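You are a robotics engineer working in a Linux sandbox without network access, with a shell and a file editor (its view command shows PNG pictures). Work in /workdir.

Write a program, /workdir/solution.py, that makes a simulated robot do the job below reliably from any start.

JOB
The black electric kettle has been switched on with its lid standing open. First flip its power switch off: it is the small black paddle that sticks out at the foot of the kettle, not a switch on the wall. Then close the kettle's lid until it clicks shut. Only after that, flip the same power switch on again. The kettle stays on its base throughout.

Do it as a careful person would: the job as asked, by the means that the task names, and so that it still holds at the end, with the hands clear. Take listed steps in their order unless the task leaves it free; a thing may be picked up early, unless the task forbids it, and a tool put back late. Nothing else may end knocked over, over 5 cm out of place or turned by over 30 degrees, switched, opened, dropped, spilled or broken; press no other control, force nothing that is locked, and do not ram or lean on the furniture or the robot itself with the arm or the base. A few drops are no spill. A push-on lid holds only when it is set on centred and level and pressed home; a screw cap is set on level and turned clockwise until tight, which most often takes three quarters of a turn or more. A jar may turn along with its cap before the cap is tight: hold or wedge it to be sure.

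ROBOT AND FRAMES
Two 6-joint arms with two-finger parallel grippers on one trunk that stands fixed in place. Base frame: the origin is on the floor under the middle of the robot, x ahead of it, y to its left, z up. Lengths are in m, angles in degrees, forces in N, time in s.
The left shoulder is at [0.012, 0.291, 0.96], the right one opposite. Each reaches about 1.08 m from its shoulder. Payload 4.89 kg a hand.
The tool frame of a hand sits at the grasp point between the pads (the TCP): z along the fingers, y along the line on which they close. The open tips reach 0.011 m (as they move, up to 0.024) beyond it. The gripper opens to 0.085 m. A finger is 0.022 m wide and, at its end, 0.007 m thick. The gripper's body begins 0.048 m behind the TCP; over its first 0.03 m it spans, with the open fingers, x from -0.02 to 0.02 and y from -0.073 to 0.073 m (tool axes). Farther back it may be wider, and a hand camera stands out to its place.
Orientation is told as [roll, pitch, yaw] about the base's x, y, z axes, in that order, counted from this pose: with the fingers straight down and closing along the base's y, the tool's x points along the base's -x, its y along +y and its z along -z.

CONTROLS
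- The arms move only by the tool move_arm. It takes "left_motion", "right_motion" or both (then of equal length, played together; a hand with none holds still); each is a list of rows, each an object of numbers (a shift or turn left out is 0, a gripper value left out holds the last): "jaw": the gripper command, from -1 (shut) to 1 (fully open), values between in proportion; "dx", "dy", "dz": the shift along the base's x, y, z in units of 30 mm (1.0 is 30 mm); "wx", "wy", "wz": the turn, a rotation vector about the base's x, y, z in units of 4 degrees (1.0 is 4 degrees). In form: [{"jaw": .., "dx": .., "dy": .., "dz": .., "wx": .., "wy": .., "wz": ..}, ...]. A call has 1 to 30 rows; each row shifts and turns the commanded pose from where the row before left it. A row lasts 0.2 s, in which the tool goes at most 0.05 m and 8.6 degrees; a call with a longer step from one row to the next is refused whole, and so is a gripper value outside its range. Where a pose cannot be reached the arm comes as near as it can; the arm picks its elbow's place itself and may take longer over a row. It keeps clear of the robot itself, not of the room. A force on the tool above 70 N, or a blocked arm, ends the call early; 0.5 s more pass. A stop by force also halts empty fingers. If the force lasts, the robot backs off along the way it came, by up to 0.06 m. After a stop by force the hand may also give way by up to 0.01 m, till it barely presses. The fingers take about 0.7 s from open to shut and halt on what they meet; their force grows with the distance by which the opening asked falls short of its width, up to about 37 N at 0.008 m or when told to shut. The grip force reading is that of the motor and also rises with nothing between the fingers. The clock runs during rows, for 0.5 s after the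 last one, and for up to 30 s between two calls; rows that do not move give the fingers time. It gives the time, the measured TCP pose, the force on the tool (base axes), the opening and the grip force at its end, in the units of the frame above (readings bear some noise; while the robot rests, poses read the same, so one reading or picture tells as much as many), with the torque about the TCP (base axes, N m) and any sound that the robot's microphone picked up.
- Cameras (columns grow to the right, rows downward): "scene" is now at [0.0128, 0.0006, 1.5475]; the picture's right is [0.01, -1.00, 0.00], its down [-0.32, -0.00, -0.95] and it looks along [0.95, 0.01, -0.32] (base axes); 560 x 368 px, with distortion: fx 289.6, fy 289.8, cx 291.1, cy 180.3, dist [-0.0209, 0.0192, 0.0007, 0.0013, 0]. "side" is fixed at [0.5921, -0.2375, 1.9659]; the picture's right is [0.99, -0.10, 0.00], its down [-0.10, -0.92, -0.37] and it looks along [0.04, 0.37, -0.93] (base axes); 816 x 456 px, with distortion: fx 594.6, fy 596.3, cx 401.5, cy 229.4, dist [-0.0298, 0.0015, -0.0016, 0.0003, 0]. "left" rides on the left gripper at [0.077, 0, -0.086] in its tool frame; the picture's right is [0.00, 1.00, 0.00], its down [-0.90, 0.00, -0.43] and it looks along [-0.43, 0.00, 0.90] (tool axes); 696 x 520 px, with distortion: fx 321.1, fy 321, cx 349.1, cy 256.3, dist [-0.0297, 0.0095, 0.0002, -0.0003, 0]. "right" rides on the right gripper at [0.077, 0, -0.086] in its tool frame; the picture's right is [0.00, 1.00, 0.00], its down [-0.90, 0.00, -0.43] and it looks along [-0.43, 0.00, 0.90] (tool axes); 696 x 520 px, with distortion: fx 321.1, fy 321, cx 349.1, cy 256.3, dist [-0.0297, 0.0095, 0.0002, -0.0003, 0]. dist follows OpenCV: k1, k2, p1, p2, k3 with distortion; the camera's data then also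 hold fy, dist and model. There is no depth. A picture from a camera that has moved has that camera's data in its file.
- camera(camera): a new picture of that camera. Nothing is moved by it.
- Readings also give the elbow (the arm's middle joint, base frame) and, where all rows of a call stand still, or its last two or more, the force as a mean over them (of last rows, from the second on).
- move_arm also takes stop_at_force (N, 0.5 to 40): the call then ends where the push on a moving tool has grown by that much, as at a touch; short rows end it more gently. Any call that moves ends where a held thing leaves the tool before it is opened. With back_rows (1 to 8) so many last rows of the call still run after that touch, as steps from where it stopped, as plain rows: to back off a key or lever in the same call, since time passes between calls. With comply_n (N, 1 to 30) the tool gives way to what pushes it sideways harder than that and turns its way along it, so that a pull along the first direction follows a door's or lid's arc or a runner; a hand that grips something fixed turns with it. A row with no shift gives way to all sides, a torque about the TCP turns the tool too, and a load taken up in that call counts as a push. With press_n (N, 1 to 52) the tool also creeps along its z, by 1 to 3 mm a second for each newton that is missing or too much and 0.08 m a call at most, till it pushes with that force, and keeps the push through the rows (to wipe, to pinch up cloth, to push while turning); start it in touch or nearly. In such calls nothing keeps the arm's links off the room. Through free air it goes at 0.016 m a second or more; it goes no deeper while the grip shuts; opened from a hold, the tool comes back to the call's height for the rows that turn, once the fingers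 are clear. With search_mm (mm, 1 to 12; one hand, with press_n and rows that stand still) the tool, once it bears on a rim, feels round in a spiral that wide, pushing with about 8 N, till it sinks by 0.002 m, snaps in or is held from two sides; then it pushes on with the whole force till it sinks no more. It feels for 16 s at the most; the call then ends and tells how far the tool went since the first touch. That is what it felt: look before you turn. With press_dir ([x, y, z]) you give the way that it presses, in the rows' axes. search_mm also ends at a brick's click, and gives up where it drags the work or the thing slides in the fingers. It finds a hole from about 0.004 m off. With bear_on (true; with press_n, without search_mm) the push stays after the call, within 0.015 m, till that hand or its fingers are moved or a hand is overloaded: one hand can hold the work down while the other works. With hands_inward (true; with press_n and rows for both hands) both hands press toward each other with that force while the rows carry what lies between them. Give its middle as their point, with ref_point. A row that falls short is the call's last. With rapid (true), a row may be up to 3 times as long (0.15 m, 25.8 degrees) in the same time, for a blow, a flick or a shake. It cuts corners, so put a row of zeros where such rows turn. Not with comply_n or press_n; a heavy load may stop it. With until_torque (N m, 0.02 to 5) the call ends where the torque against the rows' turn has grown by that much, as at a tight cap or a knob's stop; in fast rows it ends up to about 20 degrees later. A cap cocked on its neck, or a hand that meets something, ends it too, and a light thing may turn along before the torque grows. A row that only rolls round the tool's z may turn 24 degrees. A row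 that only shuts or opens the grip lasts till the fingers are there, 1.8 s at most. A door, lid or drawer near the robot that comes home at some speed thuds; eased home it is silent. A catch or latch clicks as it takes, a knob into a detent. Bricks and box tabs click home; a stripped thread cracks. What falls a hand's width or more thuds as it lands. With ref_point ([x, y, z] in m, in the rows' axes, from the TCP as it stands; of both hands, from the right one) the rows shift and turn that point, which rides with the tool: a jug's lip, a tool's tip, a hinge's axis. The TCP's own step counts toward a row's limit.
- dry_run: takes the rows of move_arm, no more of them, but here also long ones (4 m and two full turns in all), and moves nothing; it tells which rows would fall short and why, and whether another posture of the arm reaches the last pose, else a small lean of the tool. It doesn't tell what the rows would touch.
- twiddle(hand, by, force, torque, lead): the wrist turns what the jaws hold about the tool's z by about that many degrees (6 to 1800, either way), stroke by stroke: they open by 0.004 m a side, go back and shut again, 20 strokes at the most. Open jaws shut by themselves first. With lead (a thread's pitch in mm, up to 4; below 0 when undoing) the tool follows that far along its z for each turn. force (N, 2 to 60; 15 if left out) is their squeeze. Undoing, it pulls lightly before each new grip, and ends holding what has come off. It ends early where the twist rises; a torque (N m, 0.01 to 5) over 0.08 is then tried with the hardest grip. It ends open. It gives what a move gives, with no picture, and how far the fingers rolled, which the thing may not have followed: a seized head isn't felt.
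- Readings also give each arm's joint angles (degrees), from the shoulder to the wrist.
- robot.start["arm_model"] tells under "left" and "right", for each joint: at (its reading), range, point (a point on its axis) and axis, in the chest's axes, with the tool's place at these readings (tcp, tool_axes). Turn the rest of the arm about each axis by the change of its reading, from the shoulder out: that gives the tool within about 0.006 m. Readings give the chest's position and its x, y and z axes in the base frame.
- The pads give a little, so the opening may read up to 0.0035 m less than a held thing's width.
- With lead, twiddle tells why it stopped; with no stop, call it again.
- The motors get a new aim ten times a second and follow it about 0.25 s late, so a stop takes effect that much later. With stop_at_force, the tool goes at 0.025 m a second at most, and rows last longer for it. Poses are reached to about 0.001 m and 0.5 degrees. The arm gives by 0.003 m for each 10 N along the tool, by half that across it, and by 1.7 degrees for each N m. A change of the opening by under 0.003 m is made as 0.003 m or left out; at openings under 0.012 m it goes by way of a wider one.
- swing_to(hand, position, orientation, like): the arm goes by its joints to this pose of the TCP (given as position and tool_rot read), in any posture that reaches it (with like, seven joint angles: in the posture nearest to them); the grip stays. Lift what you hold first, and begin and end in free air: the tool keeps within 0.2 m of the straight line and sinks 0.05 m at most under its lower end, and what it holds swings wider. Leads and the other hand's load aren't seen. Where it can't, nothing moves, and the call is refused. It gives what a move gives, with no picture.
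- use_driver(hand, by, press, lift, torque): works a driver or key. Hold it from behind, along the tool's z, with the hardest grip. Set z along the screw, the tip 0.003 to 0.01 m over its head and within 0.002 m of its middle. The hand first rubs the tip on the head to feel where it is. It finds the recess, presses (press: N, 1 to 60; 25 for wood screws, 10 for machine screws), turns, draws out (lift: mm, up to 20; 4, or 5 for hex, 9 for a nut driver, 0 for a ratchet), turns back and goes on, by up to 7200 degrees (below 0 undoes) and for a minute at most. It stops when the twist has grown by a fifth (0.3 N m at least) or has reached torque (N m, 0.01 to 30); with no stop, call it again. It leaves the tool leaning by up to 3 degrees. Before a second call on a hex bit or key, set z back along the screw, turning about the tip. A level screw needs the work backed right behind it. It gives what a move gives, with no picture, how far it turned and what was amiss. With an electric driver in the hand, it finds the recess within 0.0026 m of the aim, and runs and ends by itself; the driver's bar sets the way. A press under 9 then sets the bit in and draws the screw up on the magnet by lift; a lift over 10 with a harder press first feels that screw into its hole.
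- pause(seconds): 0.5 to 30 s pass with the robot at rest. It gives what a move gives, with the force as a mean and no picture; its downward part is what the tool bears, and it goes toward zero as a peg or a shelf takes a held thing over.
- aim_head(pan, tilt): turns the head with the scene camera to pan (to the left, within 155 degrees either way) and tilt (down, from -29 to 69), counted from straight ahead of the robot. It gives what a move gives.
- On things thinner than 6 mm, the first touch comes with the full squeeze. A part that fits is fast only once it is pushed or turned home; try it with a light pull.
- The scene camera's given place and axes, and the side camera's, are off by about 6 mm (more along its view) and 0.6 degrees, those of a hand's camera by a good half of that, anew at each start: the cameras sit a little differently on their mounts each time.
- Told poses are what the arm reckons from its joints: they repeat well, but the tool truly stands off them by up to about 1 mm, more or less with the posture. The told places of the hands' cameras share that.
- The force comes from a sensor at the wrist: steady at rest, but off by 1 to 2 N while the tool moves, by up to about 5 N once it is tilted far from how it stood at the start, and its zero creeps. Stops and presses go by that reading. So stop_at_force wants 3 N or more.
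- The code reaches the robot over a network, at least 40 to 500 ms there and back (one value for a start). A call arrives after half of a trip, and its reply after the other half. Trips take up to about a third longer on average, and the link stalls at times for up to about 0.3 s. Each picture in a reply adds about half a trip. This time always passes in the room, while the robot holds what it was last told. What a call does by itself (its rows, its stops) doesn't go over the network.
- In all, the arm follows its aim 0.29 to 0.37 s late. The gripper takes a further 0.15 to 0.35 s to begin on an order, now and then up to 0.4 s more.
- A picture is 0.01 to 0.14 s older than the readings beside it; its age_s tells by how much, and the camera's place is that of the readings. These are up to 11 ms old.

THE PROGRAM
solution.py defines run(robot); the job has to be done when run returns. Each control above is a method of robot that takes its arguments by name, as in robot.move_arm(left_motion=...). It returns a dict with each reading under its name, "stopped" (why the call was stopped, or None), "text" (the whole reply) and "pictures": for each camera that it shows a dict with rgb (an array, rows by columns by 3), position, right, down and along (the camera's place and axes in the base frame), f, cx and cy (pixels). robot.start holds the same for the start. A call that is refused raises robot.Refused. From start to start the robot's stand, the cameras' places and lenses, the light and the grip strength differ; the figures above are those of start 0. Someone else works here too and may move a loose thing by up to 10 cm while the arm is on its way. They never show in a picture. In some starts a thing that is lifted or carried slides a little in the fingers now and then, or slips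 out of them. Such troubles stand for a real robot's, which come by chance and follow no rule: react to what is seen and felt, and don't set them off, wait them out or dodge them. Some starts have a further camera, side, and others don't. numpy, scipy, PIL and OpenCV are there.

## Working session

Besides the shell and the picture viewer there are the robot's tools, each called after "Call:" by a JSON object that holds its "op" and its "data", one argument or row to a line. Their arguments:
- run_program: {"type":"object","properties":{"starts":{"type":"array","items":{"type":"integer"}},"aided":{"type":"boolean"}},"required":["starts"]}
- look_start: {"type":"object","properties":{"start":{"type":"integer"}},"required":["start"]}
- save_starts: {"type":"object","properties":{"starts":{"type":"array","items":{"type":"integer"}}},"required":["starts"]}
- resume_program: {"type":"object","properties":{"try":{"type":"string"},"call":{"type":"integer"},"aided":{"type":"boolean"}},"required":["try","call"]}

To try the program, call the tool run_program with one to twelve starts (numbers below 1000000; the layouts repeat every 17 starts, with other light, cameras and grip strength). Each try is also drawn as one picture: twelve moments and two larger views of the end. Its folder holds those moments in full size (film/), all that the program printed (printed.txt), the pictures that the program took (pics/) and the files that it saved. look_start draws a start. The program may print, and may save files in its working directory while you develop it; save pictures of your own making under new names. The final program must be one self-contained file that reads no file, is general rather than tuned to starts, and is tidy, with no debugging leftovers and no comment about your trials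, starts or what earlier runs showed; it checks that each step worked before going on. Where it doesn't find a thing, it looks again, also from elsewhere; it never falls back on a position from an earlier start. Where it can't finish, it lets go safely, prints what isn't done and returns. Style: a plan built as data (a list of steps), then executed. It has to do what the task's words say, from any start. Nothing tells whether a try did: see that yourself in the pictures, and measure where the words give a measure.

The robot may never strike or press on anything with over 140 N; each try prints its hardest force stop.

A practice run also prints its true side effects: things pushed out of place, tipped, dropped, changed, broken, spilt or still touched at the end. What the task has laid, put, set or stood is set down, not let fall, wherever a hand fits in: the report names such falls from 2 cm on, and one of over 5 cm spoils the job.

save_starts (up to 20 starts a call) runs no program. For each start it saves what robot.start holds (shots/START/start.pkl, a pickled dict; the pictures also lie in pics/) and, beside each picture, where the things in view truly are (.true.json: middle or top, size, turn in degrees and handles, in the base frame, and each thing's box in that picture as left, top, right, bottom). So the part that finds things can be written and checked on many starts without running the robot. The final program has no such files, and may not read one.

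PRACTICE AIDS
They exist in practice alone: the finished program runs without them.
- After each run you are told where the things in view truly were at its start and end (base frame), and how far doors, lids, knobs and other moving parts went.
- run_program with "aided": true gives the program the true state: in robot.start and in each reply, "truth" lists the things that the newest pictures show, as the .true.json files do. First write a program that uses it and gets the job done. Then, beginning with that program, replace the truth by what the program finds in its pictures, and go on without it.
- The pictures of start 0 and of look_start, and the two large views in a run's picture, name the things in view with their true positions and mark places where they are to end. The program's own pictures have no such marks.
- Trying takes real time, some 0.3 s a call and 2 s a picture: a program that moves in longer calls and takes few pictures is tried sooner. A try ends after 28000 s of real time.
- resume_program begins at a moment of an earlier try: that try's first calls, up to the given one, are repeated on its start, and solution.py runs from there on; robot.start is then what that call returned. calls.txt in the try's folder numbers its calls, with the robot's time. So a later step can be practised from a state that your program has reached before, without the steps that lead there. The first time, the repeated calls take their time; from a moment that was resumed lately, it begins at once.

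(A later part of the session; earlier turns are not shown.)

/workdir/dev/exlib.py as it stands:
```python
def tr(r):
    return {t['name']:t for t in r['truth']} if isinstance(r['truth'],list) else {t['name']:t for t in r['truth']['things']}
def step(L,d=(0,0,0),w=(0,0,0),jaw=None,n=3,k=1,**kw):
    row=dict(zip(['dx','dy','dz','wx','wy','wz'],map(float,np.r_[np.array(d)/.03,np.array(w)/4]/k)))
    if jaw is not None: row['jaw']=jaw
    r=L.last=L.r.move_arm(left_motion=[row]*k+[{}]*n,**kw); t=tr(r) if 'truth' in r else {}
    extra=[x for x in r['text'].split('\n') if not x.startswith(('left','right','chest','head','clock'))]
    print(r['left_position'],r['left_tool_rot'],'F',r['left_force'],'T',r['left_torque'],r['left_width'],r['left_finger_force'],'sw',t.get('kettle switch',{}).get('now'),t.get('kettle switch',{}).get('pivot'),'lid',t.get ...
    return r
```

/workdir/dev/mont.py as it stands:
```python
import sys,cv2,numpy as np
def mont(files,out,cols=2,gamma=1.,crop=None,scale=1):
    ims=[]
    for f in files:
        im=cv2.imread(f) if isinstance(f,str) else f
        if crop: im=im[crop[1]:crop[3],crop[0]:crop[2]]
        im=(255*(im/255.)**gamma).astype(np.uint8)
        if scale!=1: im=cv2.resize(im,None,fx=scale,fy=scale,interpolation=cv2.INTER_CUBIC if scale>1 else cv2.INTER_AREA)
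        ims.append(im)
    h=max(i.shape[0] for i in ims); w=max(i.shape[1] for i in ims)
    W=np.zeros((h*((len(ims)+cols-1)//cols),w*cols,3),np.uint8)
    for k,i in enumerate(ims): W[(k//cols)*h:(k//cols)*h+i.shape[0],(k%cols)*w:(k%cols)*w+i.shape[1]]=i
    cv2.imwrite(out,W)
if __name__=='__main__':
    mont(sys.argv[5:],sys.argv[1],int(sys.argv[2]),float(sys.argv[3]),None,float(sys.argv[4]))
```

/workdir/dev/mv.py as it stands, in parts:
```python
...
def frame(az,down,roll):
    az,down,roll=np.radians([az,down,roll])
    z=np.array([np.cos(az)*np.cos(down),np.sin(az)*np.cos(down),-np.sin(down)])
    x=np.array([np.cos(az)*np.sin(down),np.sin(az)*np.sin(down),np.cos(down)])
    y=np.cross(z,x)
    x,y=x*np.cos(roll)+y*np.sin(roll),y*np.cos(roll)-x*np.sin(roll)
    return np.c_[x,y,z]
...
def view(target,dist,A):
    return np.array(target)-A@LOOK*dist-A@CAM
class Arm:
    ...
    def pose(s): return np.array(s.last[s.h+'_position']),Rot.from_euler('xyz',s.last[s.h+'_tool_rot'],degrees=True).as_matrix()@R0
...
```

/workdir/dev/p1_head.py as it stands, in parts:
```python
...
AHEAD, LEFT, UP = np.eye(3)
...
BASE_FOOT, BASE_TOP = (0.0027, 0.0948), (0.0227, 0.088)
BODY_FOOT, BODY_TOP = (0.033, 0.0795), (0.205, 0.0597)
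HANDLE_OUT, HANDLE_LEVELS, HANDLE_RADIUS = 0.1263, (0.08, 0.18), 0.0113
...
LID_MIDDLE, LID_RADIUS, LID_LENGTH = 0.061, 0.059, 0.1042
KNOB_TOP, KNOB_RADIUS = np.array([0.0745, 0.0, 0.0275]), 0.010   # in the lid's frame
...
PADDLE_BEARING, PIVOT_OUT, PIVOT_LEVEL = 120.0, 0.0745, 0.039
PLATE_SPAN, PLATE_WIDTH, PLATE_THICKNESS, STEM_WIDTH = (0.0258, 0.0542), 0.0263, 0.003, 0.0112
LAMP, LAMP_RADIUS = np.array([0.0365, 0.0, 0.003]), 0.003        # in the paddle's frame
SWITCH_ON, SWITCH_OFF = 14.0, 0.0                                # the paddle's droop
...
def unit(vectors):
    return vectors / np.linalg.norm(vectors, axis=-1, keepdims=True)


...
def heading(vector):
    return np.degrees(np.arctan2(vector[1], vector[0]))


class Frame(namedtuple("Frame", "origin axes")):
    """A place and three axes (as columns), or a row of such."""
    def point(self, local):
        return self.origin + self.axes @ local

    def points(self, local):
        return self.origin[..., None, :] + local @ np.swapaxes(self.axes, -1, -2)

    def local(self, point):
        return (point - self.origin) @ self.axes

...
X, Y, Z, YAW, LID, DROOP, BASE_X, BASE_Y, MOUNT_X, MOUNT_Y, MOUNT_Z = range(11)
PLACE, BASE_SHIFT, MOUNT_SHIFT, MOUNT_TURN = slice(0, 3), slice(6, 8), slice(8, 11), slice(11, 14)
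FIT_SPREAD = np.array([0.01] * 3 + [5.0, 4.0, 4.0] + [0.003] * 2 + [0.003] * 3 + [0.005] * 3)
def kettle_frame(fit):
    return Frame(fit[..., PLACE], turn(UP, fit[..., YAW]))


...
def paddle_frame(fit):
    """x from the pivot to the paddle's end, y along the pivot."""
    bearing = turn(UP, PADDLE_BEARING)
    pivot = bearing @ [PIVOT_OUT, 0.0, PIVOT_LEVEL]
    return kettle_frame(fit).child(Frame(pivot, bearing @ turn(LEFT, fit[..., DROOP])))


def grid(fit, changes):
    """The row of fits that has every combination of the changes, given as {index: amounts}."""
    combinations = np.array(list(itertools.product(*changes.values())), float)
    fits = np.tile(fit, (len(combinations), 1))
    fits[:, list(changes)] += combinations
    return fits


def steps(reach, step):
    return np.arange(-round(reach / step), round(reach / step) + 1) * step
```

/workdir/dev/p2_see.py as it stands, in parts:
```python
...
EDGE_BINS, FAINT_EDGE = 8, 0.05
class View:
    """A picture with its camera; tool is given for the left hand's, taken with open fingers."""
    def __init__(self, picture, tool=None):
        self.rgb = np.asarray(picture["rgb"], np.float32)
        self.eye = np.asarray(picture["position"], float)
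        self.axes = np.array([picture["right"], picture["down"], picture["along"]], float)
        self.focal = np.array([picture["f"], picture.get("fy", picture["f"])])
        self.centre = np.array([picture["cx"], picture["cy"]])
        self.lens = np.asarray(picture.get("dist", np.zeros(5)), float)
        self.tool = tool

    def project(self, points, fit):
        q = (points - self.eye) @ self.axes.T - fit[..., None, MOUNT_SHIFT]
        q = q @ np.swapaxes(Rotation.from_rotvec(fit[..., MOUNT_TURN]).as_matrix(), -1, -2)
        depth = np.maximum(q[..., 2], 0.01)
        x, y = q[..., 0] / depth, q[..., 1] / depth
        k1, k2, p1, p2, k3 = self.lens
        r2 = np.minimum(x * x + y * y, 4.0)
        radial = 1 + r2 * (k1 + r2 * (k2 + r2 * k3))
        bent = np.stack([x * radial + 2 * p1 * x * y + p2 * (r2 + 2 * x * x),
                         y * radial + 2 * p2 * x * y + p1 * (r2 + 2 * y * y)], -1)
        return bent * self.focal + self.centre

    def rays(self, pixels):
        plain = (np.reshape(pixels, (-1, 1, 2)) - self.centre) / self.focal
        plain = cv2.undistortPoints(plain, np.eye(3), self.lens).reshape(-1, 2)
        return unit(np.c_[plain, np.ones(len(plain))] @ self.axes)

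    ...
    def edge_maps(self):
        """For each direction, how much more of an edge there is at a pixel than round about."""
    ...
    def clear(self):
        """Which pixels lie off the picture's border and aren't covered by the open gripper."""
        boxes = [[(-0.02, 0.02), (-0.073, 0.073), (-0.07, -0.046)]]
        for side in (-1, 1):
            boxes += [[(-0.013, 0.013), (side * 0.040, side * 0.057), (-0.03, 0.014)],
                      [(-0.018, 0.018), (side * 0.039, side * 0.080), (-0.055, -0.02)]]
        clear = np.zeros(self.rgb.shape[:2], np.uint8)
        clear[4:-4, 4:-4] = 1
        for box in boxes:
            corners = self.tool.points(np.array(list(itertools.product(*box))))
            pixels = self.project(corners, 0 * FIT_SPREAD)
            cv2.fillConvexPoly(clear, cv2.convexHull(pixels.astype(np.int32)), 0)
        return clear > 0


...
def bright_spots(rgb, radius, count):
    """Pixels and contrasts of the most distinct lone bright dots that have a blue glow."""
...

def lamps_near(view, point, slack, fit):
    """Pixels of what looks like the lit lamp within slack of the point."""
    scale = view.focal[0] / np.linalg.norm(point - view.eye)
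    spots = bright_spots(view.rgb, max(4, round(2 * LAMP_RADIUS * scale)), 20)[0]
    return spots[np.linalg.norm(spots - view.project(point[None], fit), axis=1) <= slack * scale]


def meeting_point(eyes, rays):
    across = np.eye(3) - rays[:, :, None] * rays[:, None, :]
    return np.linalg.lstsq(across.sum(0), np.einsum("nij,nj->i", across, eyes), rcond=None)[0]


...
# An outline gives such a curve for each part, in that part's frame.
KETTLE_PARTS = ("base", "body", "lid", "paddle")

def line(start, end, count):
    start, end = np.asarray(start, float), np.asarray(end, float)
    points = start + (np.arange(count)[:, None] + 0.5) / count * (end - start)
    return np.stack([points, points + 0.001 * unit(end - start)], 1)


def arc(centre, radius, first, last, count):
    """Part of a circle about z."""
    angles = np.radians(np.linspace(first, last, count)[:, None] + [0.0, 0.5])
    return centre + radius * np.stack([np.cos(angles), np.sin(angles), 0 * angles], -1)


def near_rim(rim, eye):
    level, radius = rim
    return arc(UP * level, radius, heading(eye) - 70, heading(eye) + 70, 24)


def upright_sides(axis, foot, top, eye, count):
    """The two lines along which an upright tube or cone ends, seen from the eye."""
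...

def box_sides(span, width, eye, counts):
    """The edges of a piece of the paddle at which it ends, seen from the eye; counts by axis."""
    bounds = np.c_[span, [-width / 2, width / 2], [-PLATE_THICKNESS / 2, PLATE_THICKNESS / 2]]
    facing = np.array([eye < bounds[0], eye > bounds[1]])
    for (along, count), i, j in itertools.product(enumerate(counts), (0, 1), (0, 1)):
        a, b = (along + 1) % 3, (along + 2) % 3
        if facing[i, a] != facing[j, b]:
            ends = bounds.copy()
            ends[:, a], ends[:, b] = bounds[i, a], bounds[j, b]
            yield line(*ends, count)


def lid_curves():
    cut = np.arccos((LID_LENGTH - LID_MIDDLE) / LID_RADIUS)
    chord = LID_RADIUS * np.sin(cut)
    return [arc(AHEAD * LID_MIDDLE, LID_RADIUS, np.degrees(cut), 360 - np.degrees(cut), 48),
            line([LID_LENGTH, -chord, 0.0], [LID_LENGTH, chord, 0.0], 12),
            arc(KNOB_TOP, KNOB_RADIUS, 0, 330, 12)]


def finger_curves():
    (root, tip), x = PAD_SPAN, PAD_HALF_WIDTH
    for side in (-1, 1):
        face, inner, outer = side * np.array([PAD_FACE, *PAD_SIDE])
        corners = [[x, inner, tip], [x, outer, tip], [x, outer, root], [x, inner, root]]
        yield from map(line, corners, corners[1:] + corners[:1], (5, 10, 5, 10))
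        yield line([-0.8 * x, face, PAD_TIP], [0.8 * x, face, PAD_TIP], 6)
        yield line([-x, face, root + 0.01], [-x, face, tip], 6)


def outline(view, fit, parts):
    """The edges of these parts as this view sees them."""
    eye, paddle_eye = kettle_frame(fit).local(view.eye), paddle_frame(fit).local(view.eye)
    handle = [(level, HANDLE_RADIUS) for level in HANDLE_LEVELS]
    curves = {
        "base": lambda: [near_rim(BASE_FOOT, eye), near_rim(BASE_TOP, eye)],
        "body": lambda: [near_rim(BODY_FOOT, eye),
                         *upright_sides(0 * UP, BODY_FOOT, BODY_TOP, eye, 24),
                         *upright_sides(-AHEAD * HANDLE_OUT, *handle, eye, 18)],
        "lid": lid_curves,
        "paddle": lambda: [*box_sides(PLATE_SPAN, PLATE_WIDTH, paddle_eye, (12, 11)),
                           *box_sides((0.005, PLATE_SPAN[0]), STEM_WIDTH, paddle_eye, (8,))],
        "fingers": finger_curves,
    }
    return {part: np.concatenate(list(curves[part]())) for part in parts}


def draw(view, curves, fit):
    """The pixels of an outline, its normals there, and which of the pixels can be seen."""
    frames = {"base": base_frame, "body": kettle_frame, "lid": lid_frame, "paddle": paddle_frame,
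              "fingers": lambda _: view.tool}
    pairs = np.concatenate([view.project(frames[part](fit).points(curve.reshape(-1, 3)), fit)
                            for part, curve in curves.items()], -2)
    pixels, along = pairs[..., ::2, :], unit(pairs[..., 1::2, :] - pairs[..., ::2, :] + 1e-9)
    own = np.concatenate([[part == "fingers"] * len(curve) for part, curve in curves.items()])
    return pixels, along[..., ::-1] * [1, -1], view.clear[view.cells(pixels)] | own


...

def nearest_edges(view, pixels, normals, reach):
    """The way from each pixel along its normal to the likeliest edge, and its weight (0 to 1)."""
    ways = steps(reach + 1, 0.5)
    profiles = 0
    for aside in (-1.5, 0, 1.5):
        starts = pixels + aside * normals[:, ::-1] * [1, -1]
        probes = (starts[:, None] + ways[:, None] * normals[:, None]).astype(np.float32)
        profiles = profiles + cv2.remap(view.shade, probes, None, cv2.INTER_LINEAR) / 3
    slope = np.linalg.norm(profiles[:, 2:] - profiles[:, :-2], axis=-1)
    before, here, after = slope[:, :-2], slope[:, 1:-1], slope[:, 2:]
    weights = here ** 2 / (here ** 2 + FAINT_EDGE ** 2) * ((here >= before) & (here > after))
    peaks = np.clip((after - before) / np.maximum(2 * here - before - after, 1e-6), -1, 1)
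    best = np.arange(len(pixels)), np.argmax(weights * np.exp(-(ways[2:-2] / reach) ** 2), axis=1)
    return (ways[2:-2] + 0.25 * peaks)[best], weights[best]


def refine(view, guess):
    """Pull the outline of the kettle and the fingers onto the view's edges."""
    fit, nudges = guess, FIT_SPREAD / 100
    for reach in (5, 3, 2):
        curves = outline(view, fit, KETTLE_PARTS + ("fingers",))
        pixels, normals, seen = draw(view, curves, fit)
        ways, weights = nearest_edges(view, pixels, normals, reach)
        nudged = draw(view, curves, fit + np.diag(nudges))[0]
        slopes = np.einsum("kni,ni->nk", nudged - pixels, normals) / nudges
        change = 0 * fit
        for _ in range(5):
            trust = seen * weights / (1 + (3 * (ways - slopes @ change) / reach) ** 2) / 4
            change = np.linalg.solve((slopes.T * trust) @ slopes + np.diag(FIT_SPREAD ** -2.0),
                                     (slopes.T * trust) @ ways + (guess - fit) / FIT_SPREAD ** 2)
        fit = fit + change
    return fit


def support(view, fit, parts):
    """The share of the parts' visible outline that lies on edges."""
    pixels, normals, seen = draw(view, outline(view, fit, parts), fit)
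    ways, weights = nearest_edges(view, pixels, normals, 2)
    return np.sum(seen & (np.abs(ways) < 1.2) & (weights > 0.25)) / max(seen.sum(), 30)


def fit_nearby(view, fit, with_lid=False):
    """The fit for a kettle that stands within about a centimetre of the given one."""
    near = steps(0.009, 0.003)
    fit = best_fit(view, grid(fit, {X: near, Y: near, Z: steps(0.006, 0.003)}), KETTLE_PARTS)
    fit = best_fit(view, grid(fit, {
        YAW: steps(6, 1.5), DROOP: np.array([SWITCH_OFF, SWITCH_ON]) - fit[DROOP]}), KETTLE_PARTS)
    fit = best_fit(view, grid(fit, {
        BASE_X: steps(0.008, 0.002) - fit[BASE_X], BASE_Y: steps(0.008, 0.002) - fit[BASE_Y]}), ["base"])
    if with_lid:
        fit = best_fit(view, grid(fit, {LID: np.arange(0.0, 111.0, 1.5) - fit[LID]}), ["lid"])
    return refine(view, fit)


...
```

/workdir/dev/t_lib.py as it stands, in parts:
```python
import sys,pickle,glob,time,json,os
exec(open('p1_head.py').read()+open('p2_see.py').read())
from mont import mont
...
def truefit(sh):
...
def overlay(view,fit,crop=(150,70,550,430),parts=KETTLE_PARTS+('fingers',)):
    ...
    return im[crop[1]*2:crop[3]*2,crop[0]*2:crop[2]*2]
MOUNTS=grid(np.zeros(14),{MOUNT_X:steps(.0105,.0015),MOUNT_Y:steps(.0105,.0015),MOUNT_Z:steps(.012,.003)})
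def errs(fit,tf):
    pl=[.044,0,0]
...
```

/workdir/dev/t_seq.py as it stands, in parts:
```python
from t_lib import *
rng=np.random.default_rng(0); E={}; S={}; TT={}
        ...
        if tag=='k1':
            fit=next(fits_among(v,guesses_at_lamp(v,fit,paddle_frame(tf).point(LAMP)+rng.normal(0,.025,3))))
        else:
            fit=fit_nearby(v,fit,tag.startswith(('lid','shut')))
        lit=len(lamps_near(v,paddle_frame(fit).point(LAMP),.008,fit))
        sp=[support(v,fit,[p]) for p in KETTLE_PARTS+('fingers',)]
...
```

```bash
cd /workdir/dev && python - <<'EOF'
s=open('p2_see.py').read()
a=s.index('    def project(self'); b=s.index('    def rays(self')
s=s[:a]+'''    def project(self, points, frame, fit):
        """The pixels of points that are given in a frame, with the fit's error of mounting."""
        mount = Rotation.from_rotvec(fit[..., MOUNT_TURN]).as_matrix()
        origin = (frame.origin - self.eye) @ self.axes.T - fit[..., MOUNT_SHIFT]
        axes, origin = (mount @ self.axes @ frame.axes, mount @ origin[..., None])
        x, y, depth = np.moveaxis(np.float32(axes) @ np.float32(points).T + np.float32(origin), -2, 0)
        depth = np.maximum(depth, 0.01)
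        x, y = x / depth, y / depth
        k1, k2, p1, p2, k3 = self.lens
        r2 = np.minimum(x * x + y * y, 4.0)
        stretch = 1 + r2 * (k1 + r2 * (k2 + r2 * k3)) + 2 * p1 * y + 2 * p2 * x
        (fx, fy), (cx, cy) = self.focal, self.centre
        return np.stack([(x * stretch + p2 * r2) * fx + cx, (y * stretch + p1 * r2) * fy + cy], -1)

'''+s[b:]
s=s.replace('''picture.get("fy", picture["f"])])''','''picture.get("fy", picture["f"])], np.float32)''').replace('''picture["cy"]])''','''picture["cy"]], np.float32)''').replace('''np.zeros(5)), float)''','''np.zeros(5)), np.float32)''')
s=s.replace('''            corners = self.tool.points(np.array(list(itertools.product(*box))))
            pixels = self.project(corners, 0 * FIT_SPREAD)
''','''            pixels = self.project(list(itertools.product(*box)), self.tool, 0 * FIT_SPREAD)
''')
a=s.index('def lamps_near'); b=s.index('def meeting_point')
s=s[:a]+'''def lamps_near(view, fit, slack):
    """Pixels of what looks like the lit lamp within slack of where the fit has it."""
    paddle = paddle_frame(fit)
    scale = view.focal[0] / np.linalg.norm(paddle.point(LAMP) - view.eye)
    spots = bright_spots(view.rgb, max(4, round(2 * LAMP_RADIUS * scale)), 20)[0]
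    return spots[np.linalg.norm(spots - view.project([LAMP], paddle, fit), axis=1) <= slack * scale]


'''+s[b:]
a=s.index('def draw('); b=s.index('def nearest_edges')
s=s[:a]+'''def pixels_of(view, curves, fit, end=0):
    """The pixels of an outline's points or, with end=1, of the points a little farther along."""
    frames = {"base": base_frame, "body": kettle_frame, "lid": lid_frame, "paddle": paddle_frame,
              "fingers": lambda _: view.tool}
    return np.concatenate([view.project(curve[:, end], frames[part](fit), fit)
                           for part, curve in curves.items()], -2)


def draw(view, curves, fit):
    """The pixels of an outline, its normals there, and which of the pixels can be seen."""
    pixels = pixels_of(view, curves, fit)
    along = unit(pixels_of(view, curves, fit, end=1) - pixels + 1e-6)
    fingers = np.concatenate([[part == "fingers"] * len(curve) for part, curve in curves.items()])
    return pixels, along[:, ::-1] * [1, -1], view.clear[view.cells(pixels)] | fingers


# ----------------------------------------------------------------------------------------- fitting

def agreement(view, fits, parts):
    """How well the parts' outline lies on the view's edges, for each of a row of like fits."""
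    curves = outline(view, fits.mean(0), parts)
    normals = draw(view, curves, fits.mean(0))[1]
    bins = np.round(np.arctan2(normals[:, 1], normals[:, 0]) / np.pi * EDGE_BINS).astype(int)
    cells = view.cells(pixels_of(view, curves, fits))
    edges = view.edge_maps[(bins % EDGE_BINS, *cells)]
    return (edges if "fingers" in parts else edges * view.clear[cells]).sum(-1)


def best_fits(view, rows, parts):
    """The best fit of each row of fits, the best of all first."""
    scored = [(scores.max(), fits[scores.argmax()])
              for fits in rows for scores in [agreement(view, fits, parts)]]
    return [fit for _, fit in sorted(scored, key=lambda entry: -entry[0])]


'''+s[b:]
s=s.replace("nudged = draw(view, curves, fit + np.diag(nudges))[0]","nudged = pixels_of(view, curves, fit + np.diag(nudges))")
a=s.index('def fit_nearby')
s=s[:a]+'''def shifts_in_view(view, fit):
    """Fits within about a centimetre of this one, a few pixels apart in the view."""
    ray = kettle_frame(fit).origin + UP * PIVOT_LEVEL - view.eye
    pitch = 2.5 * np.linalg.norm(ray) / view.focal[0]
    shifts = grid(np.zeros(3), {0: steps(0.008, pitch), 1: steps(0.008, pitch), 2: steps(0.012, 1.5 * pitch)})
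    fits = np.tile(fit, (len(shifts), 1))
    fits[:, PLACE] += shifts @ [*view.axes[:2], unit(ray)]
    return fits


def fit_nearby(view, fit, with_lid=False):
    """The fit for a kettle that stands within about a centimetre of the given one."""
    rows = [shifts_in_view(view, other) for other in grid(fit, {DROOP: np.array([SWITCH_OFF, SWITCH_ON]) - fit[DROOP]})]
    fit = best_fits(view, rows, OWN_PARTS)[0]
    fit = best_fits(view, [grid(fit, {YAW: steps(5, 1)})], OWN_PARTS)[0]
    offsets = steps(0.009, 0.001)
    fit = best_fits(view, [grid(fit, {BASE_X: offsets - fit[BASE_X], BASE_Y: offsets - fit[BASE_Y]})], ["base"])[0]
    if with_lid:
        rows = [grid(fit, {LID: angle - fit[LID] + np.arange(10)}) for angle in range(0, 110, 10)]
        fit = best_fits(view, rows, ["lid"])[0]
    return refine(view, fit)


def guesses_at_lamp(view, fit):
    """Rows of fits that put the lamp where the view shows one, near where this fit has it."""
    eye = view.eye + fit[MOUNT_SHIFT] @ view.axes
    distances = np.linalg.norm(paddle_frame(fit).point(LAMP) - eye) + steps(0.11, 0.005)
    for pixel in lamps_near(view, fit, 0.14)[:3]:
        ray = view.rays(pixel)[0]
        for yaw in heading(-ray) - PADDLE_BEARING + steps(90, 15):
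            fits = grid(fit, {YAW: yaw - fit[YAW] + steps(7.5, 1.5), DROOP: [SWITCH_ON - fit[DROOP]],
                              X: 0 * distances})
            lamps = eye + np.resize(distances, len(fits))[:, None] * ray
            fits[:, PLACE] += lamps - paddle_frame(fits).point(LAMP)
            yield fits


def guesses_around(fit):
    """Rows of fits for a kettle that has been pushed about on the worktop."""
    for yaw in steps(30, 3):
        yield grid(fit, {X: steps(0.12, 0.003), Y: steps(0.12, 0.003), YAW: [yaw]})


def fits_among(view, guesses):
    """Close fits from the few best of the guesses, the best first."""
    return (fit_nearby(view, fit) for fit in best_fits(view, guesses, OWN_PARTS)[:3])


'''
s=s.replace('KETTLE_PARTS = ("base", "body", "lid", "paddle")','OWN_PARTS = ("body", "lid", "paddle")\nKETTLE_PARTS = ("base",) + OWN_PARTS')
open('p2_see.py','w').write(s)
h=open('p1_head.py').read()
h=h.replace('''    def points(self, local):
        return self.origin[..., None, :] + local @ np.swapaxes(self.axes, -1, -2)

''','')
open('p1_head.py','w').write(h)
t=open('t_lib.py').read()
t=t.replace("steps(.0105,.0015),MOUNT_Y:steps(.0105,.0015),MOUNT_Z:steps(.012,.003)","steps(.009,.00075),MOUNT_Y:steps(.009,.00075),MOUNT_Z:steps(.012,.0015)")
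open('t_lib.py','w').write(t)
t=open('t_seq.py').read()
t=t.replace("fit=next(fits_among(v,guesses_at_lamp(v,fit,paddle_frame(tf).point(LAMP)+rng.normal(0,.025,3))))","fit[:3]=tf[:3]+rng.normal(0,.025,3); fit[YAW]=30; fit=next(fits_among(v,guesses_at_lamp(v,fit)))").replace("lamps_near(v,paddle_frame(fit).point(LAMP),.008,fit)","lamps_near(v,fit,.008)")
open('t_seq.py','w').write(t)
EOF
python t_seq.py; python -c "import numpy,scipy,cv2,sys;print(numpy.__version__,scipy.__version__,cv2.__version__,sys.version)"
```

```text
lamp wrong ../runs/012_start8 off_near
plate radial,lateral,z | hinge xyz | yaw lid droop
k1         mean [-4.9 -2.6 -1.6  4.4 -3.  -2.5 -0.2  0.2 -1.1] max [15.2 12.   6.3 18.1  8.   7.1  0.7  1.1  1.7] min sup [83 65 23 79 80] t 0.22
off_near   mean [-8.8 -1.7 -0.6  4.9 -6.9 -2.6 -0.6  0.2 -2.6] max [24.9  7.6  8.5 18.8 18.8  7.3  1.6  1.1 13.6] min sup [45 47  0 62 84] t 0.11
off_after  mean [-5.8 -1.1 -4.7  2.  -4.2 -3.7 -1.   0.3  1.3] max [23.1  2.7 17.1 10.8 18.5 10.8  2.6  1.2 12.3] min sup [55 38  0 67 89] t 0.11
k2         mean [-6.8 -0.1 -3.8  0.8 -5.7 -3.5 -1.5 -0.8  0.4] max [15.4  1.1  9.9  4.6 12.5  7.7  2.8  4.1  2.9] min sup [75 65 50 85 88] t 0.10
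lid_side   mean [-2.3 -0.3 -1.3 -0.9 -1.5 -0.5 -1.2 -0.6  1.1] max [7.5 1.2 7.  2.4 5.2 2.8 2.2 1.4 9.8] min sup [79 62 63 87 89] t 0.11
lid_front  mean [-0.3 -0.7 -0.6 -0.1  0.1 -0.3 -0.5  0.   0.4] max [1.5 2.7 3.2 2.  1.  2.4 0.8 1.5 1. ] min sup [97 64 94 82 84] t 0.11
shut_front mean [-0.7 -3.1 -2.8  1.9  1.  -3.1 -0.7  2.6 -0.5] max [1.8 4.6 5.6 3.9 2.2 5.9 1.3 3.2 0.8] min sup [95 75 52 85 85] t 0.10
shut_side  mean [-3.4 -0.5 -3.4 -0.3 -2.5 -4.3 -1.3  1.8 -1.2] max [5.3 1.4 4.8 2.7 4.  5.4 1.7 4.6 1.6] min sup [75 69 58 93 92] t 0.10
k3         mean [-2.6 -1.5 -1.1  1.6 -1.4 -2.2 -0.5  1.  -1.4] max [8.  7.3 6.4 9.3 3.9 7.2 1.6 4.7 2.4] min sup [85 65 35 64 83] t 0.09
on_near    mean [-5.1 -0.3 -3.8  1.2 -4.2 -4.4 -0.9  1.  -0.8] max [13.2  1.3 12.   6.4 11.8 13.   2.5  4.7  3.5] min sup [54 63  0 77 89] t 0.11
on_after   mean [-4.1 -0.8 -1.7  0.9 -3.  -1.9 -1.   1.  -0.2] max [13.8  1.9  6.8  7.8 11.4  7.9  2.2  4.7  1.4] min sup [54 62  0 80 86] t 0.10
end        mean [-4.3  0.1 -2.7  0.5 -3.9 -4.  -1.   0.1 -1.8] max [10.4  1.3  6.4  3.4  9.5  8.   1.4  3.8  3.6] min sup [85 69 62 95 86] t 0.10
2.3.5 1.16.1 4.12.0 3.13.15 (main, Aug  5 2026, 12:25:43) [GCC 15.3.0]
```

```bash
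cd /workdir/dev && cat > t_d.py <<'EOF'
from t_lib import *
P,s,cal=pickle.load(open('cal.pkl','rb')); ims=[]
for k,r in enumerate(sorted(glob.glob('../runs/012_start*'))):
  for tag in ('k1','off_near'):
    sh={x['tag']:x for x in pickle.load(open(r+'/shots.pkl','rb'))}[tag]
    v=View(sh['cam'],Frame(*sh['pose'])); tf=truefit(sh); tf[6:8]=-.004; tf[8:]=cal[k,6:]; tf=refine(v,tf)
    ray=unit(paddle_frame(tf).point(LAMP)-v.eye); F=np.tile(tf,(15,1)); F[:,:3]+=np.arange(-12,31,3)[:,None]*ray/1e3
    print(r[-7:],tag,errs(tf,truefit(sh))[:3],' '.join(p+str(agreement(v,F,[p]).round().astype(int)) for p in ('base','body','paddle')))
    if k==6:
        ims.append(overlay(v,tf)); g=tf.copy(); g[6:8]=0; g[8:]=MOUNTS[agreement(v,MOUNTS,['fingers']).argmax(),8:]
        g=next(fits_among(v,guesses_at_lamp(v,g))) if tag=='k1' else fit_nearby(v,g); ims.append(overlay(v,g)); print('   search',errs(g,truefit(sh)))
mont(ims,'../pics/m6.png',2)
EOF
python t_d.py
```

```text
start10 k1 [-0.7 -0.9 -0.5] base[ 7  8 10 10 10 10 10  9  8  8  7  7  6  6  5] body[ 2  3  7 12 15 17 16 14 13 14 14 15 14 13 12] paddle[16 16 17 17 17 17 17 17 17 17 17 17 17 17 17]
start10 off_near [ 0.6 -0.3 -0.6] base[ 5  6  7  9 10  9  7  5  4  3  2  1  1  1  0] body[3 5 6 7 6 6 5 4 4 5 6 7 6 4 1] paddle[11 14 16 17 18 19 19 18 18 17 17 17 17 16 16]
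start11 k1 [-1.9  0.3  1.2] base[ 6  8  9 10 11 11 10  9  7  6  5  4  3  3  2] body[10  9 10 13 16 16 15 15 17 18 20 19 17 14 12] paddle[15 16 16 16 17 17 17 17 16 16 16 17 16 16 16]
start11 off_near [0.  0.1 0.7] base[3 4 6 7 8 8 6 5 3 2 1 1 1 1 1] body[ 4  5  5  5  5  5  5  5  5  6  6  6  4  2 -1] paddle[11 14 15 18 18 19 18 18 17 16 16 15 15 14 14]
_start4 k1 [-1.6 -0.3  0.2] base[ 6  7  9 10 11 11 10  8  8  6  5  4  4  4  3] body[ 9  9 11 15 19 19 18 17 17 17 16 16 13 11  9] paddle[16 16 17 17 17 18 18 18 18 18 19 19 19 18 18]
_start4 off_near [ 0.  0. -0.] base[ 5  6  8  9 11 10  8  6  4  2  1  0  0  0  0] body[3 3 4 6 6 6 5 5 4 3 3 4 5 6 5] paddle[10 12 15 18 19 20 20 20 20 21 21 21 20 20 20]
_start5 k1 [-1.7 -0.6  0.7] base[ 6  7  9  9 10  9  9  8  7  6  5  5  5  4  4] body[ 7  9 11 15 19 20 17 15 14 14 15 17 17 18 17] paddle[17 17 18 18 18 18 18 18 18 18 18 18 18 18 18]
_start5 off_near [-0.3 -0.3  0. ] base[ 5  7  8 10 11 10  9  7  5  4  3  2  2  1  1] body[3 5 6 8 9 8 7 5 4 4 5 5 5 3 1] paddle[11 14 16 17 18 19 19 19 20 19 19 19 19 18 18]
_start6 k1 [-0.6 -0.6 -0.2] base[ 7  8  9 10 11 10  9  8  7  6  6  5  5  4  4] body[ 8  8 12 18 23 23 18 11  9  9 12 13 13 11  9] paddle[17 17 18 18 19 19 19 19 20 20 19 19 19 19 19]
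_start6 off_near [-0.9 -0.2 -0.6] base[ 5  7  9 11 12 11  9  7  4  3  2  1  1  0  0] body[3 4 6 7 8 8 7 7 6 6 7 7 6 3 1] paddle[12 15 17 18 20 21 21 20 20 20 20 20 19 19 19]
_start7 k1 [-1.6 -1.1  1.4] base[ 6  8  9 10 11 11 10  9  8  7  6  5  4  4  4] body[ 7  8 11 14 17 17 14 12 11 13 16 17 20 20 19] paddle[16 16 17 17 17 17 17 17 18 17 17 17 17 17 17]
_start7 off_near [ 0.8 -1.2  1.8] base[ 3  4  7  9 10 10  7  5  3  2  0  0  0  0  1] body[4 5 5 6 7 7 6 5 5 5 5 6 6 5 4] paddle[12 14 17 18 20 19 19 19 19 18 18 17 16 16 15]
_start8 k1 [-1.2 -0.5  1.5] base[ 6  7  9 10 10 10 10  8  7  6  6  5  4  4  4] body[ 9  9 11 15 17 17 14 12 12 15 18 21 21 21 18] paddle[15 16 17 17 17 17 18 18 18 18 18 18 18 18 18]
   search [-17.1 -12.9  -7.4  20.5  -8.6  -8.4   0.4   1.3  -1.3]
_start8 off_near [-1.1 -0.7  0. ] base[ 5  7  9 11 11 10  8  5  3  1  0  0  0  0  0] body[3 5 6 7 8 9 8 6 5 5 6 6 6 4 3] paddle[13 14 16 17 17 17 17 17 17 17 17 17 17 17 17]
   search [-3.  -0.5  1.9  0.7 -2.7  0.  -0.8  0.  -2.5]
_start9 k1 [-1.9 -0.1  1.4] base[ 5  7  8 10 10 10  9  8  7  6  5  5  5  4  4] body[ 9 10 13 17 21 21 17 12 10 10 11 12 12 11 10] paddle[16 16 16 17 17 17 17 17 17 17 17 17 16 16 16]
_start9 off_near [ 0.1 -0.9  0.4] base[3 5 6 8 9 9 7 5 4 3 2 0 0 0 0] body[2 3 4 5 7 7 6 4 3 3 4 5 7 7 6] paddle[11 13 15 17 17 17 17 17 17 17 17 17 17 16 16]
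```

View /workdir/pics/m6.png

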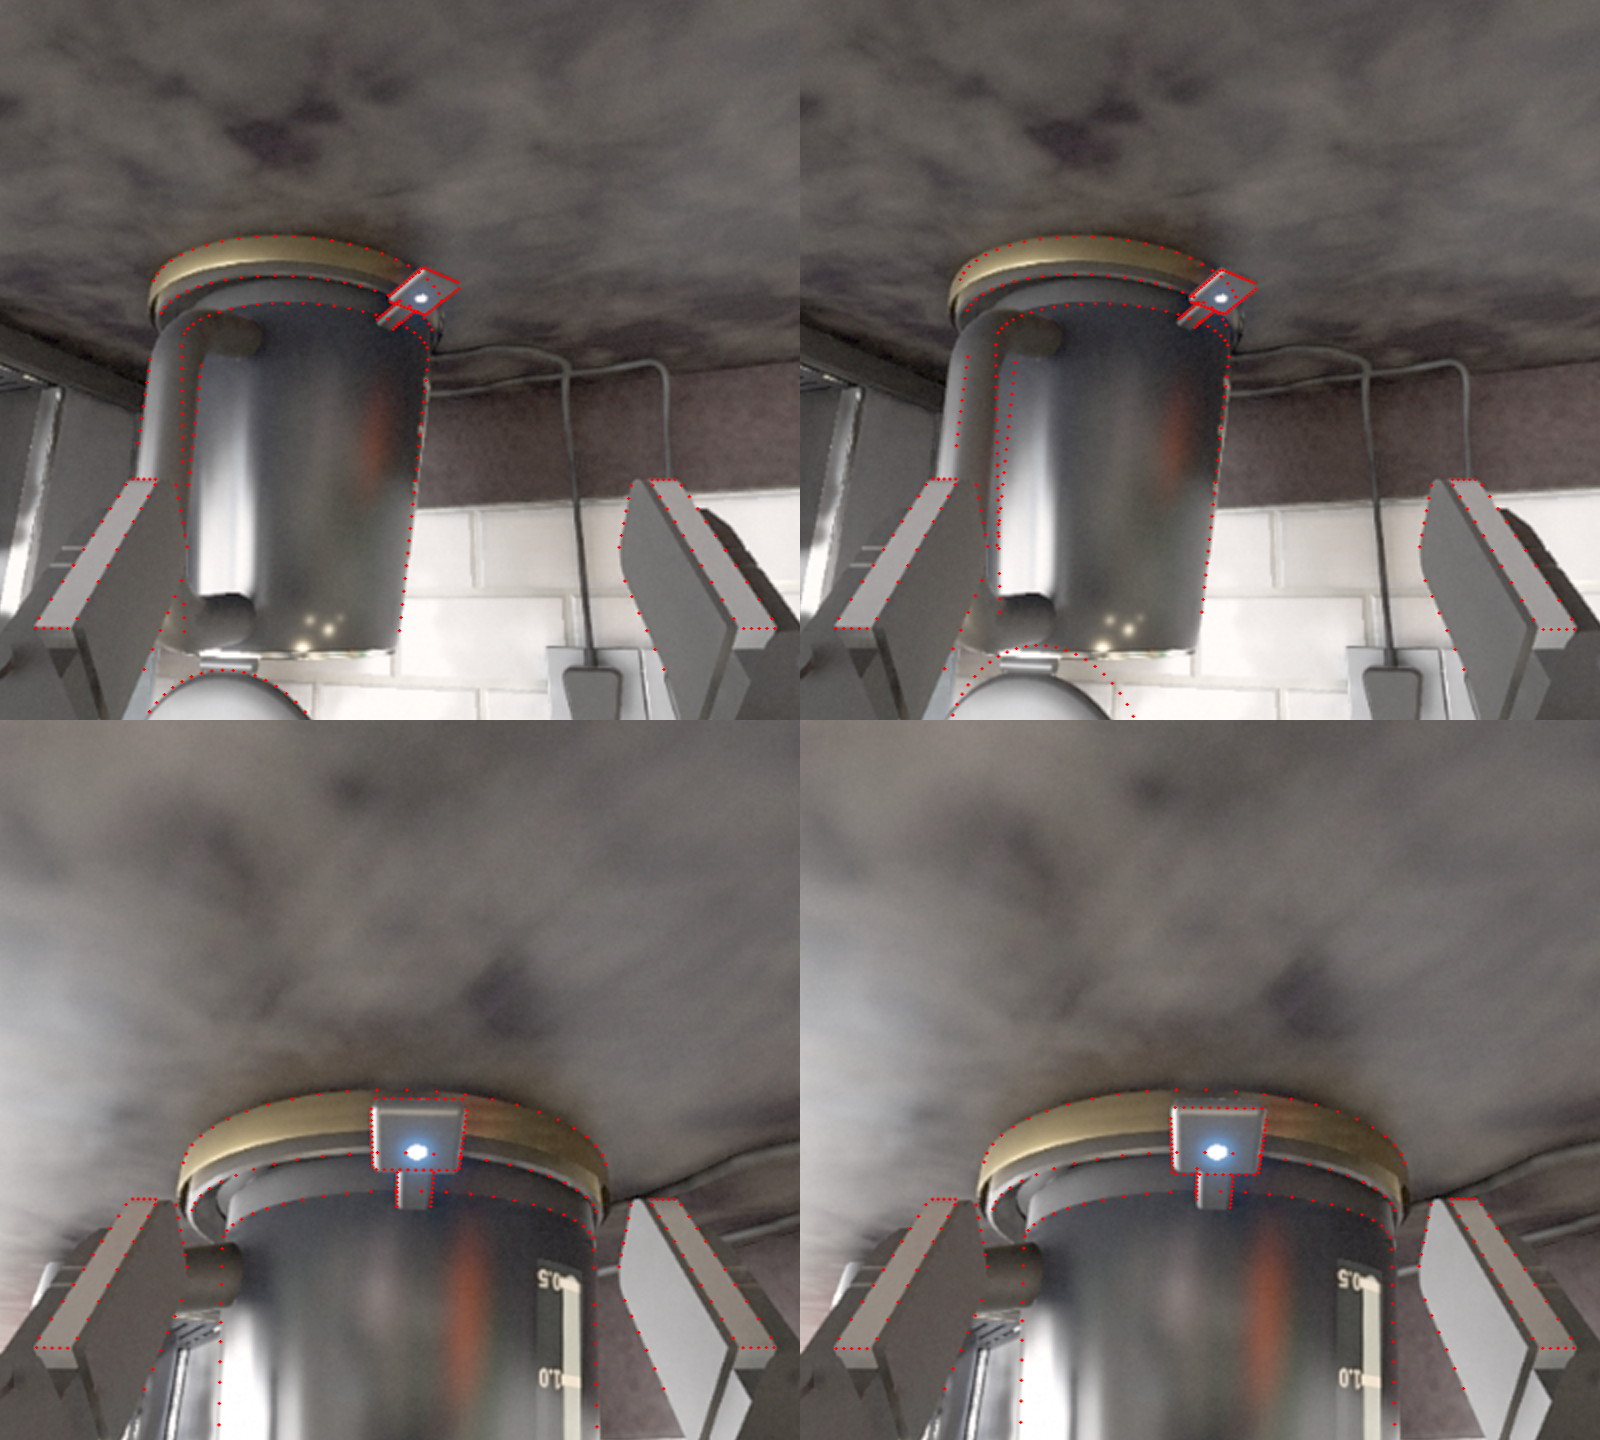

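```bash
cd /workdir/dev && cat > t_v4.py <<'EOF'
from t_lib import *
P,s,cal=pickle.load(open('cal.pkl','rb'))
runs=sorted(glob.glob('../runs/012_start*'))
R,Zs=np.arange(.054,.068,.0005),np.arange(.195,.222,.0005); acc=np.zeros((len(Zs),len(R)))
for k in range(8):
    for sh in pickle.load(open(runs[k]+'/shots.pkl','rb')):
        if sh['tag'].startswith(('end','o')): continue
        v=View(sh['cam'],Frame(*sh['pose'])); f=truefit(sh); f[:4]=cal[k,:4]; f[8:]=cal[k,6:]; kf=kettle_frame(f)
        a=np.radians(heading(kf.local(v.eye))+np.linspace(-70,70,24))
        r,z,a=np.meshgrid(R,Zs,a); pts=lambda a:np.stack([r*np.cos(a),r*np.sin(a),z],-1).reshape(-1,3)
        px=v.project(pts(a),kf,f); d=v.project(pts(a+.01),kf,f)-px
        b=np.round((np.arctan2(d[:,1],d[:,0])+np.pi/2)/np.pi*8).astype(int)%8
        acc+=v.edge_maps[(b,*v.cells(px))].reshape(r.shape).mean(-1)
for j in range(0,len(R),3): print(round(R[j]*1e3,1),(acc[::2,j]).round().astype(int))
print((Zs[::2]*1e3).round().astype(int))
EOF
python t_v4.py
```

```text
54.0 [ 0 -1 -3 -4 -5 -5 -5 -5 -4 -1  2  6 10 12 13 13 12 11  7  3  0 -2 -2 -1 -1 -1 -1]
55.5 [ 0 -1 -2 -4 -5 -5 -5 -5 -5 -3  1  5  9 11 12 12 12 11  9  5  1 -1 -2 -1 -1 -1 -2]
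57.0 [ 0 -1 -2 -3 -4 -5 -5 -6 -5 -4 -1  3  8 11 12 12 12 12 10  6  2 -1 -2 -1 -1 -1 -2]
58.5 [ 0 -1 -2 -3 -4 -5 -5 -6 -6 -5 -3  2  7 10 12 11 11 12 10  7  3  0 -1 -1 -1 -1 -2]
60.0 [ 0 -1 -1 -3 -4 -5 -5 -5 -6 -5 -4  0  5  9 11 11 11 11 10  8  4  1  0 -1 -1 -1 -2]
61.5 [-1 -1 -1 -2 -3 -4 -4 -5 -5 -5 -5 -2  3  7 10 10 10 10 10  8  5  2  0 -1 -1 -1 -1]
63.0 [-1 -1 -1 -2 -3 -4 -4 -4 -5 -5 -5 -3  1  5  8  9  9  9  9  8  5  3  1  0 -1 -1 -1]
64.5 [-1 -1 -1 -2 -2 -3 -4 -4 -4 -5 -5 -3  0  3  6  7  8  8  8  7  6  4  2  1  0 -1 -1]
66.0 [-1 -1 -1 -2 -2 -3 -3 -4 -4 -4 -4 -3 -1  2  4  6  7  8  8  7  6  4  3  2  0 -1 -1]
67.5 [-1 -1 -1 -2 -2 -3 -3 -3 -4 -4 -4 -3 -1  1  3  5  6  7  7  7  6  5  4  3  1  0 -1]
[195 196 197 198 199 200 201 202 203 204 205 206 207 208 209 210 211 212 213 214 215 216 217 218 219 220 221]
```

```bash
cd /workdir/dev && python - <<'EOF'
h=open('p1_head.py').read()
h=h.replace("BODY_FOOT, BODY_TOP = (0.033, 0.0795), (0.205, 0.0597)","BODY_FOOT, BODY_TOP, COLLAR_TOP = (0.033, 0.0795), (0.2085, 0.0594), (0.2128, 0.0594)")
open('p1_head.py','w').write(h)
s=open('p2_see.py').read()
s=s.replace('''        self.tool = tool

''','''        self.tool = tool
        self.angles = None      # of the lid and the paddle, once they are measured

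    def as_seen(self, fit):
        """The fit with the lid and the paddle as they stood in this picture."""
        fit = fit.copy()
        if self.angles is not None:
            fit[..., ANGLES] = self.angles
        return fit

''',1)
s=s.replace('''def box_sides(''','''def beside_handle(curve, eye):
    """The part of a curve on the body that the handle doesn't hide."""
    to_handle, to_points = (-AHEAD * HANDLE_OUT - eye)[:2], (curve[:, 0] - eye)[:, :2]
    aside = np.abs(unit(to_points) @ [to_handle[1], -to_handle[0]])
    return curve[(aside > HANDLE_RADIUS + 0.002) | (to_points @ to_handle < to_handle @ to_handle)]


def body_curves(eye):
    for curve in (near_rim(BODY_FOOT, eye), *upright_sides(0 * UP, BODY_FOOT, BODY_TOP, eye, 24)):
        yield beside_handle(curve, eye)
    yield from (near_rim(BODY_TOP, eye, 16), near_rim(COLLAR_TOP, eye, 16))
    handle = [(level, HANDLE_RADIUS) for level in HANDLE_LEVELS]
    yield from upright_sides(-AHEAD * HANDLE_OUT, *handle, eye, 18)


def box_sides(''')
s=s.replace('''def near_rim(rim, eye):
    level, radius = rim
    return arc(UP * level, radius, heading(eye) - 70, heading(eye) + 70, 24)
''','''def near_rim(rim, eye, count=24):
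    level, radius = rim
    return arc(UP * level, radius, heading(eye) - 75, heading(eye) + 75, count)
''')
a=s.index('def lid_curves'); b=s.index('def finger_curves')
s=s[:a]+'''def paddle_curves(eye):
    yield from box_sides(PLATE_SPAN, PLATE_WIDTH, eye, (8, 8))
    yield from box_sides((0.005, PLATE_SPAN[0]), STEM_WIDTH, eye, (6,))


def lid_curves():
    cut = np.arccos((LID_LENGTH - LID_MIDDLE) / LID_RADIUS)
    chord = LID_RADIUS * np.sin(cut)
    yield arc(AHEAD * LID_MIDDLE, LID_RADIUS, np.degrees(cut), 360 - np.degrees(cut), 48)
    yield line([LID_LENGTH, -chord, 0.0], [LID_LENGTH, chord, 0.0], 12)
    yield arc(KNOB_TOP, KNOB_RADIUS, 0, 330, 12)


'''+s[b:]
a=s.index('def outline('); b=s.index('def pixels_of')
s=s[:a]+'''def outline(view, fit, parts):
    """The edges of these parts as this view sees them."""
    fit = view.as_seen(fit)
    eye = kettle_frame(fit).local(view.eye)
    curves = {"base": (near_rim(rim, eye) for rim in (BASE_FOOT, BASE_TOP)), "body": body_curves(eye),
              "lid": lid_curves(), "paddle": paddle_curves(paddle_frame(fit).local(view.eye)),
              "fingers": finger_curves()}
    return {part: np.concatenate(list(curves[part])) for part in parts}


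'''+s[b:]
s=s.replace('''    return np.concatenate([view.project(curve[:, end], frames[part](fit), fit)''','''    return np.concatenate([view.project(curve[:, end], frames[part](view.as_seen(fit)), fit)''')
a=s.index('def best_fits'); b=s.index('def nearest_edges')
s=s[:a]+'''def best_fits(views, rows, parts):
    """The best fit of each row of fits, the best of all first."""
    scored = [(scores.max(), fits[scores.argmax()]) for fits in rows
              for scores in [sum(agreement(view, fits, parts) for view in views)]]
    return [fit for _, fit in sorted(scored, key=lambda entry: -entry[0])]


'''+s[b:]
a=s.index('def refine'); b=s.index('def support')
s=s[:a]+'''def edge_equations(view, fit, reach):
    """For each outline point: how it moves with the fit, the way to its edge, and its weight."""
    curves = outline(view, fit, KETTLE_PARTS + ("fingers",))
    pixels, normals, seen = draw(view, curves, fit)
    ways, weights = nearest_edges(view, pixels, normals, reach)
    nudges = FIT_SPREAD / 50
    nudged = pixels_of(view, curves, fit + np.diag(nudges))
    return np.einsum("kni,ni->nk", nudged - pixels, normals) / nudges, ways, weights * seen


def refine(views, fit):
    """Pull the outline of the kettle and the fingers onto the views' edges."""
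    expected = np.r_[fit[:MOUNT_TURN.start], np.zeros(3)]
    for reach in (5, 3, 2):
        equations = [edge_equations(view, fit, reach) for view in views]
        slopes, ways, weights = map(np.concatenate, zip(*equations))
        change = 0 * fit
        for _ in range(5):
            weighted = slopes.T * weights / (1 + (3 * (ways - slopes @ change) / reach) ** 2) / 4
            change = np.linalg.solve(weighted @ slopes + np.diag(FIT_SPREAD ** -2.0),
                                     weighted @ ways + (expected - fit) / FIT_SPREAD ** 2)
        fit = fit + change
    return fit


'''+s[b:]
a=s.index('def shifts_in_view'); b=s.index('def guesses_at_lamp')
s=s[:a]+'''def fit_nearby(views, fit, with_lid=False):
    """The fit for a kettle within about a centimetre of the given one; the last view is new."""
    def better(parts, changes, among=views):
        return best_fits(among, [grid(fit, change) for change in changes], parts)[0]

    near, offsets = steps(0.008, 0.002), steps(0.009, 0.001)
    fit = better(["body", "paddle"] if with_lid else OWN_PARTS,
                 [{X: near, Y: near, Z: near, DROOP: [droop - fit[DROOP]]} for droop in (SWITCH_OFF, SWITCH_ON)])
    fit = better(["base"], [{BASE_X: offsets - fit[BASE_X], BASE_Y: offsets - fit[BASE_Y]}])
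    if with_lid:
        fit = better(["lid"], [{LID: angle - fit[LID] + np.arange(10)} for angle in range(0, 110, 10)], views[-1:])
    return refine(views, fit)


def mount_from_fingers(views):
    """The shift of the hand camera's mounting, as the fingers in its pictures show it."""
    across = steps(0.009, 0.00075)
    fits = grid(0 * FIT_SPREAD, {MOUNT_X: across, MOUNT_Y: across, MOUNT_Z: steps(0.012, 0.0015)})
    return best_fits(views, [fits], ["fingers"])[0][MOUNT]


'''+s[b:]
s=s[:s.index('def fits_among')]
open('p2_see.py','w').write(s)
h=open('p1_head.py').read()
h=h.replace("PLACE, BASE_SHIFT, MOUNT_SHIFT, MOUNT_TURN = slice(0, 3), slice(6, 8), slice(8, 11), slice(11, 14)","PLACE, ANGLES, BASE_SHIFT = slice(0, 3), slice(4, 6), slice(6, 8)\nMOUNT, MOUNT_SHIFT, MOUNT_TURN = slice(8, 14), slice(8, 11), slice(11, 14)")
open('p1_head.py','w').write(h)
EOF
cat > ex10.py <<'EOF'
Z=np.array([0,0,1.])
def run(robot):
    L=Arm(robot,'left'); Rr=Arm(robot,'right'); shots=[]
    rng=np.random.default_rng(int(abs(robot.start['left_position'][2]*1e4+robot.start['left_position'][1]*1e5)))
    def go(P,A=None,jaw=None,step=.048,turn=8.4,still=0,**kw):
        rows=L.rows(P,A,jaw,step,turn)+[{}]*still
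        r=L.last=robot.move_arm(left_motion=rows,**kw); return r
    def pic(tag):
        r=robot.camera(camera='left'); shots.append(dict(tag=tag,cam=r['pictures']['left'],truth=tr(r),pose=L.pose(),width=L.last['left_width'])); return tr(r)
    t0=tr(robot.start)
    pv=np.array(t0['kettle switch']['pivot']); u=np.array([-.5,.866,0])
    lamp=pv+u*.037-Z*.007
    for tag,az,dip,up,d in (('a',-18,45,.17,.36),('b',-30,48,.15,.32),('c',-40,45,.17,.34)):
        A=frame(az,dip,180); go(view(lamp+Z*up+rng.normal(0,.015,3),d,A),A,still=1); pic(tag)
    A=frame(-55,48,180); go(view(pv+[.036,-.064,.126],.36,A),A,still=1); pic('station')
    A=frame(-60,55,180); P=pv+.044*(u*np.cos(np.radians(14))-Z*np.sin(np.radians(14)))-A[:,2]*.010
    go(P-A[:,2]*.06+rng.normal(0,.003,3),A,still=1); pic('off_near')
    pickle.dump(shots,open('shots.pkl','wb'))
EOF
cat mv.py exlib.py ex10.py > ../solution.py
```

```text
(no output)
```

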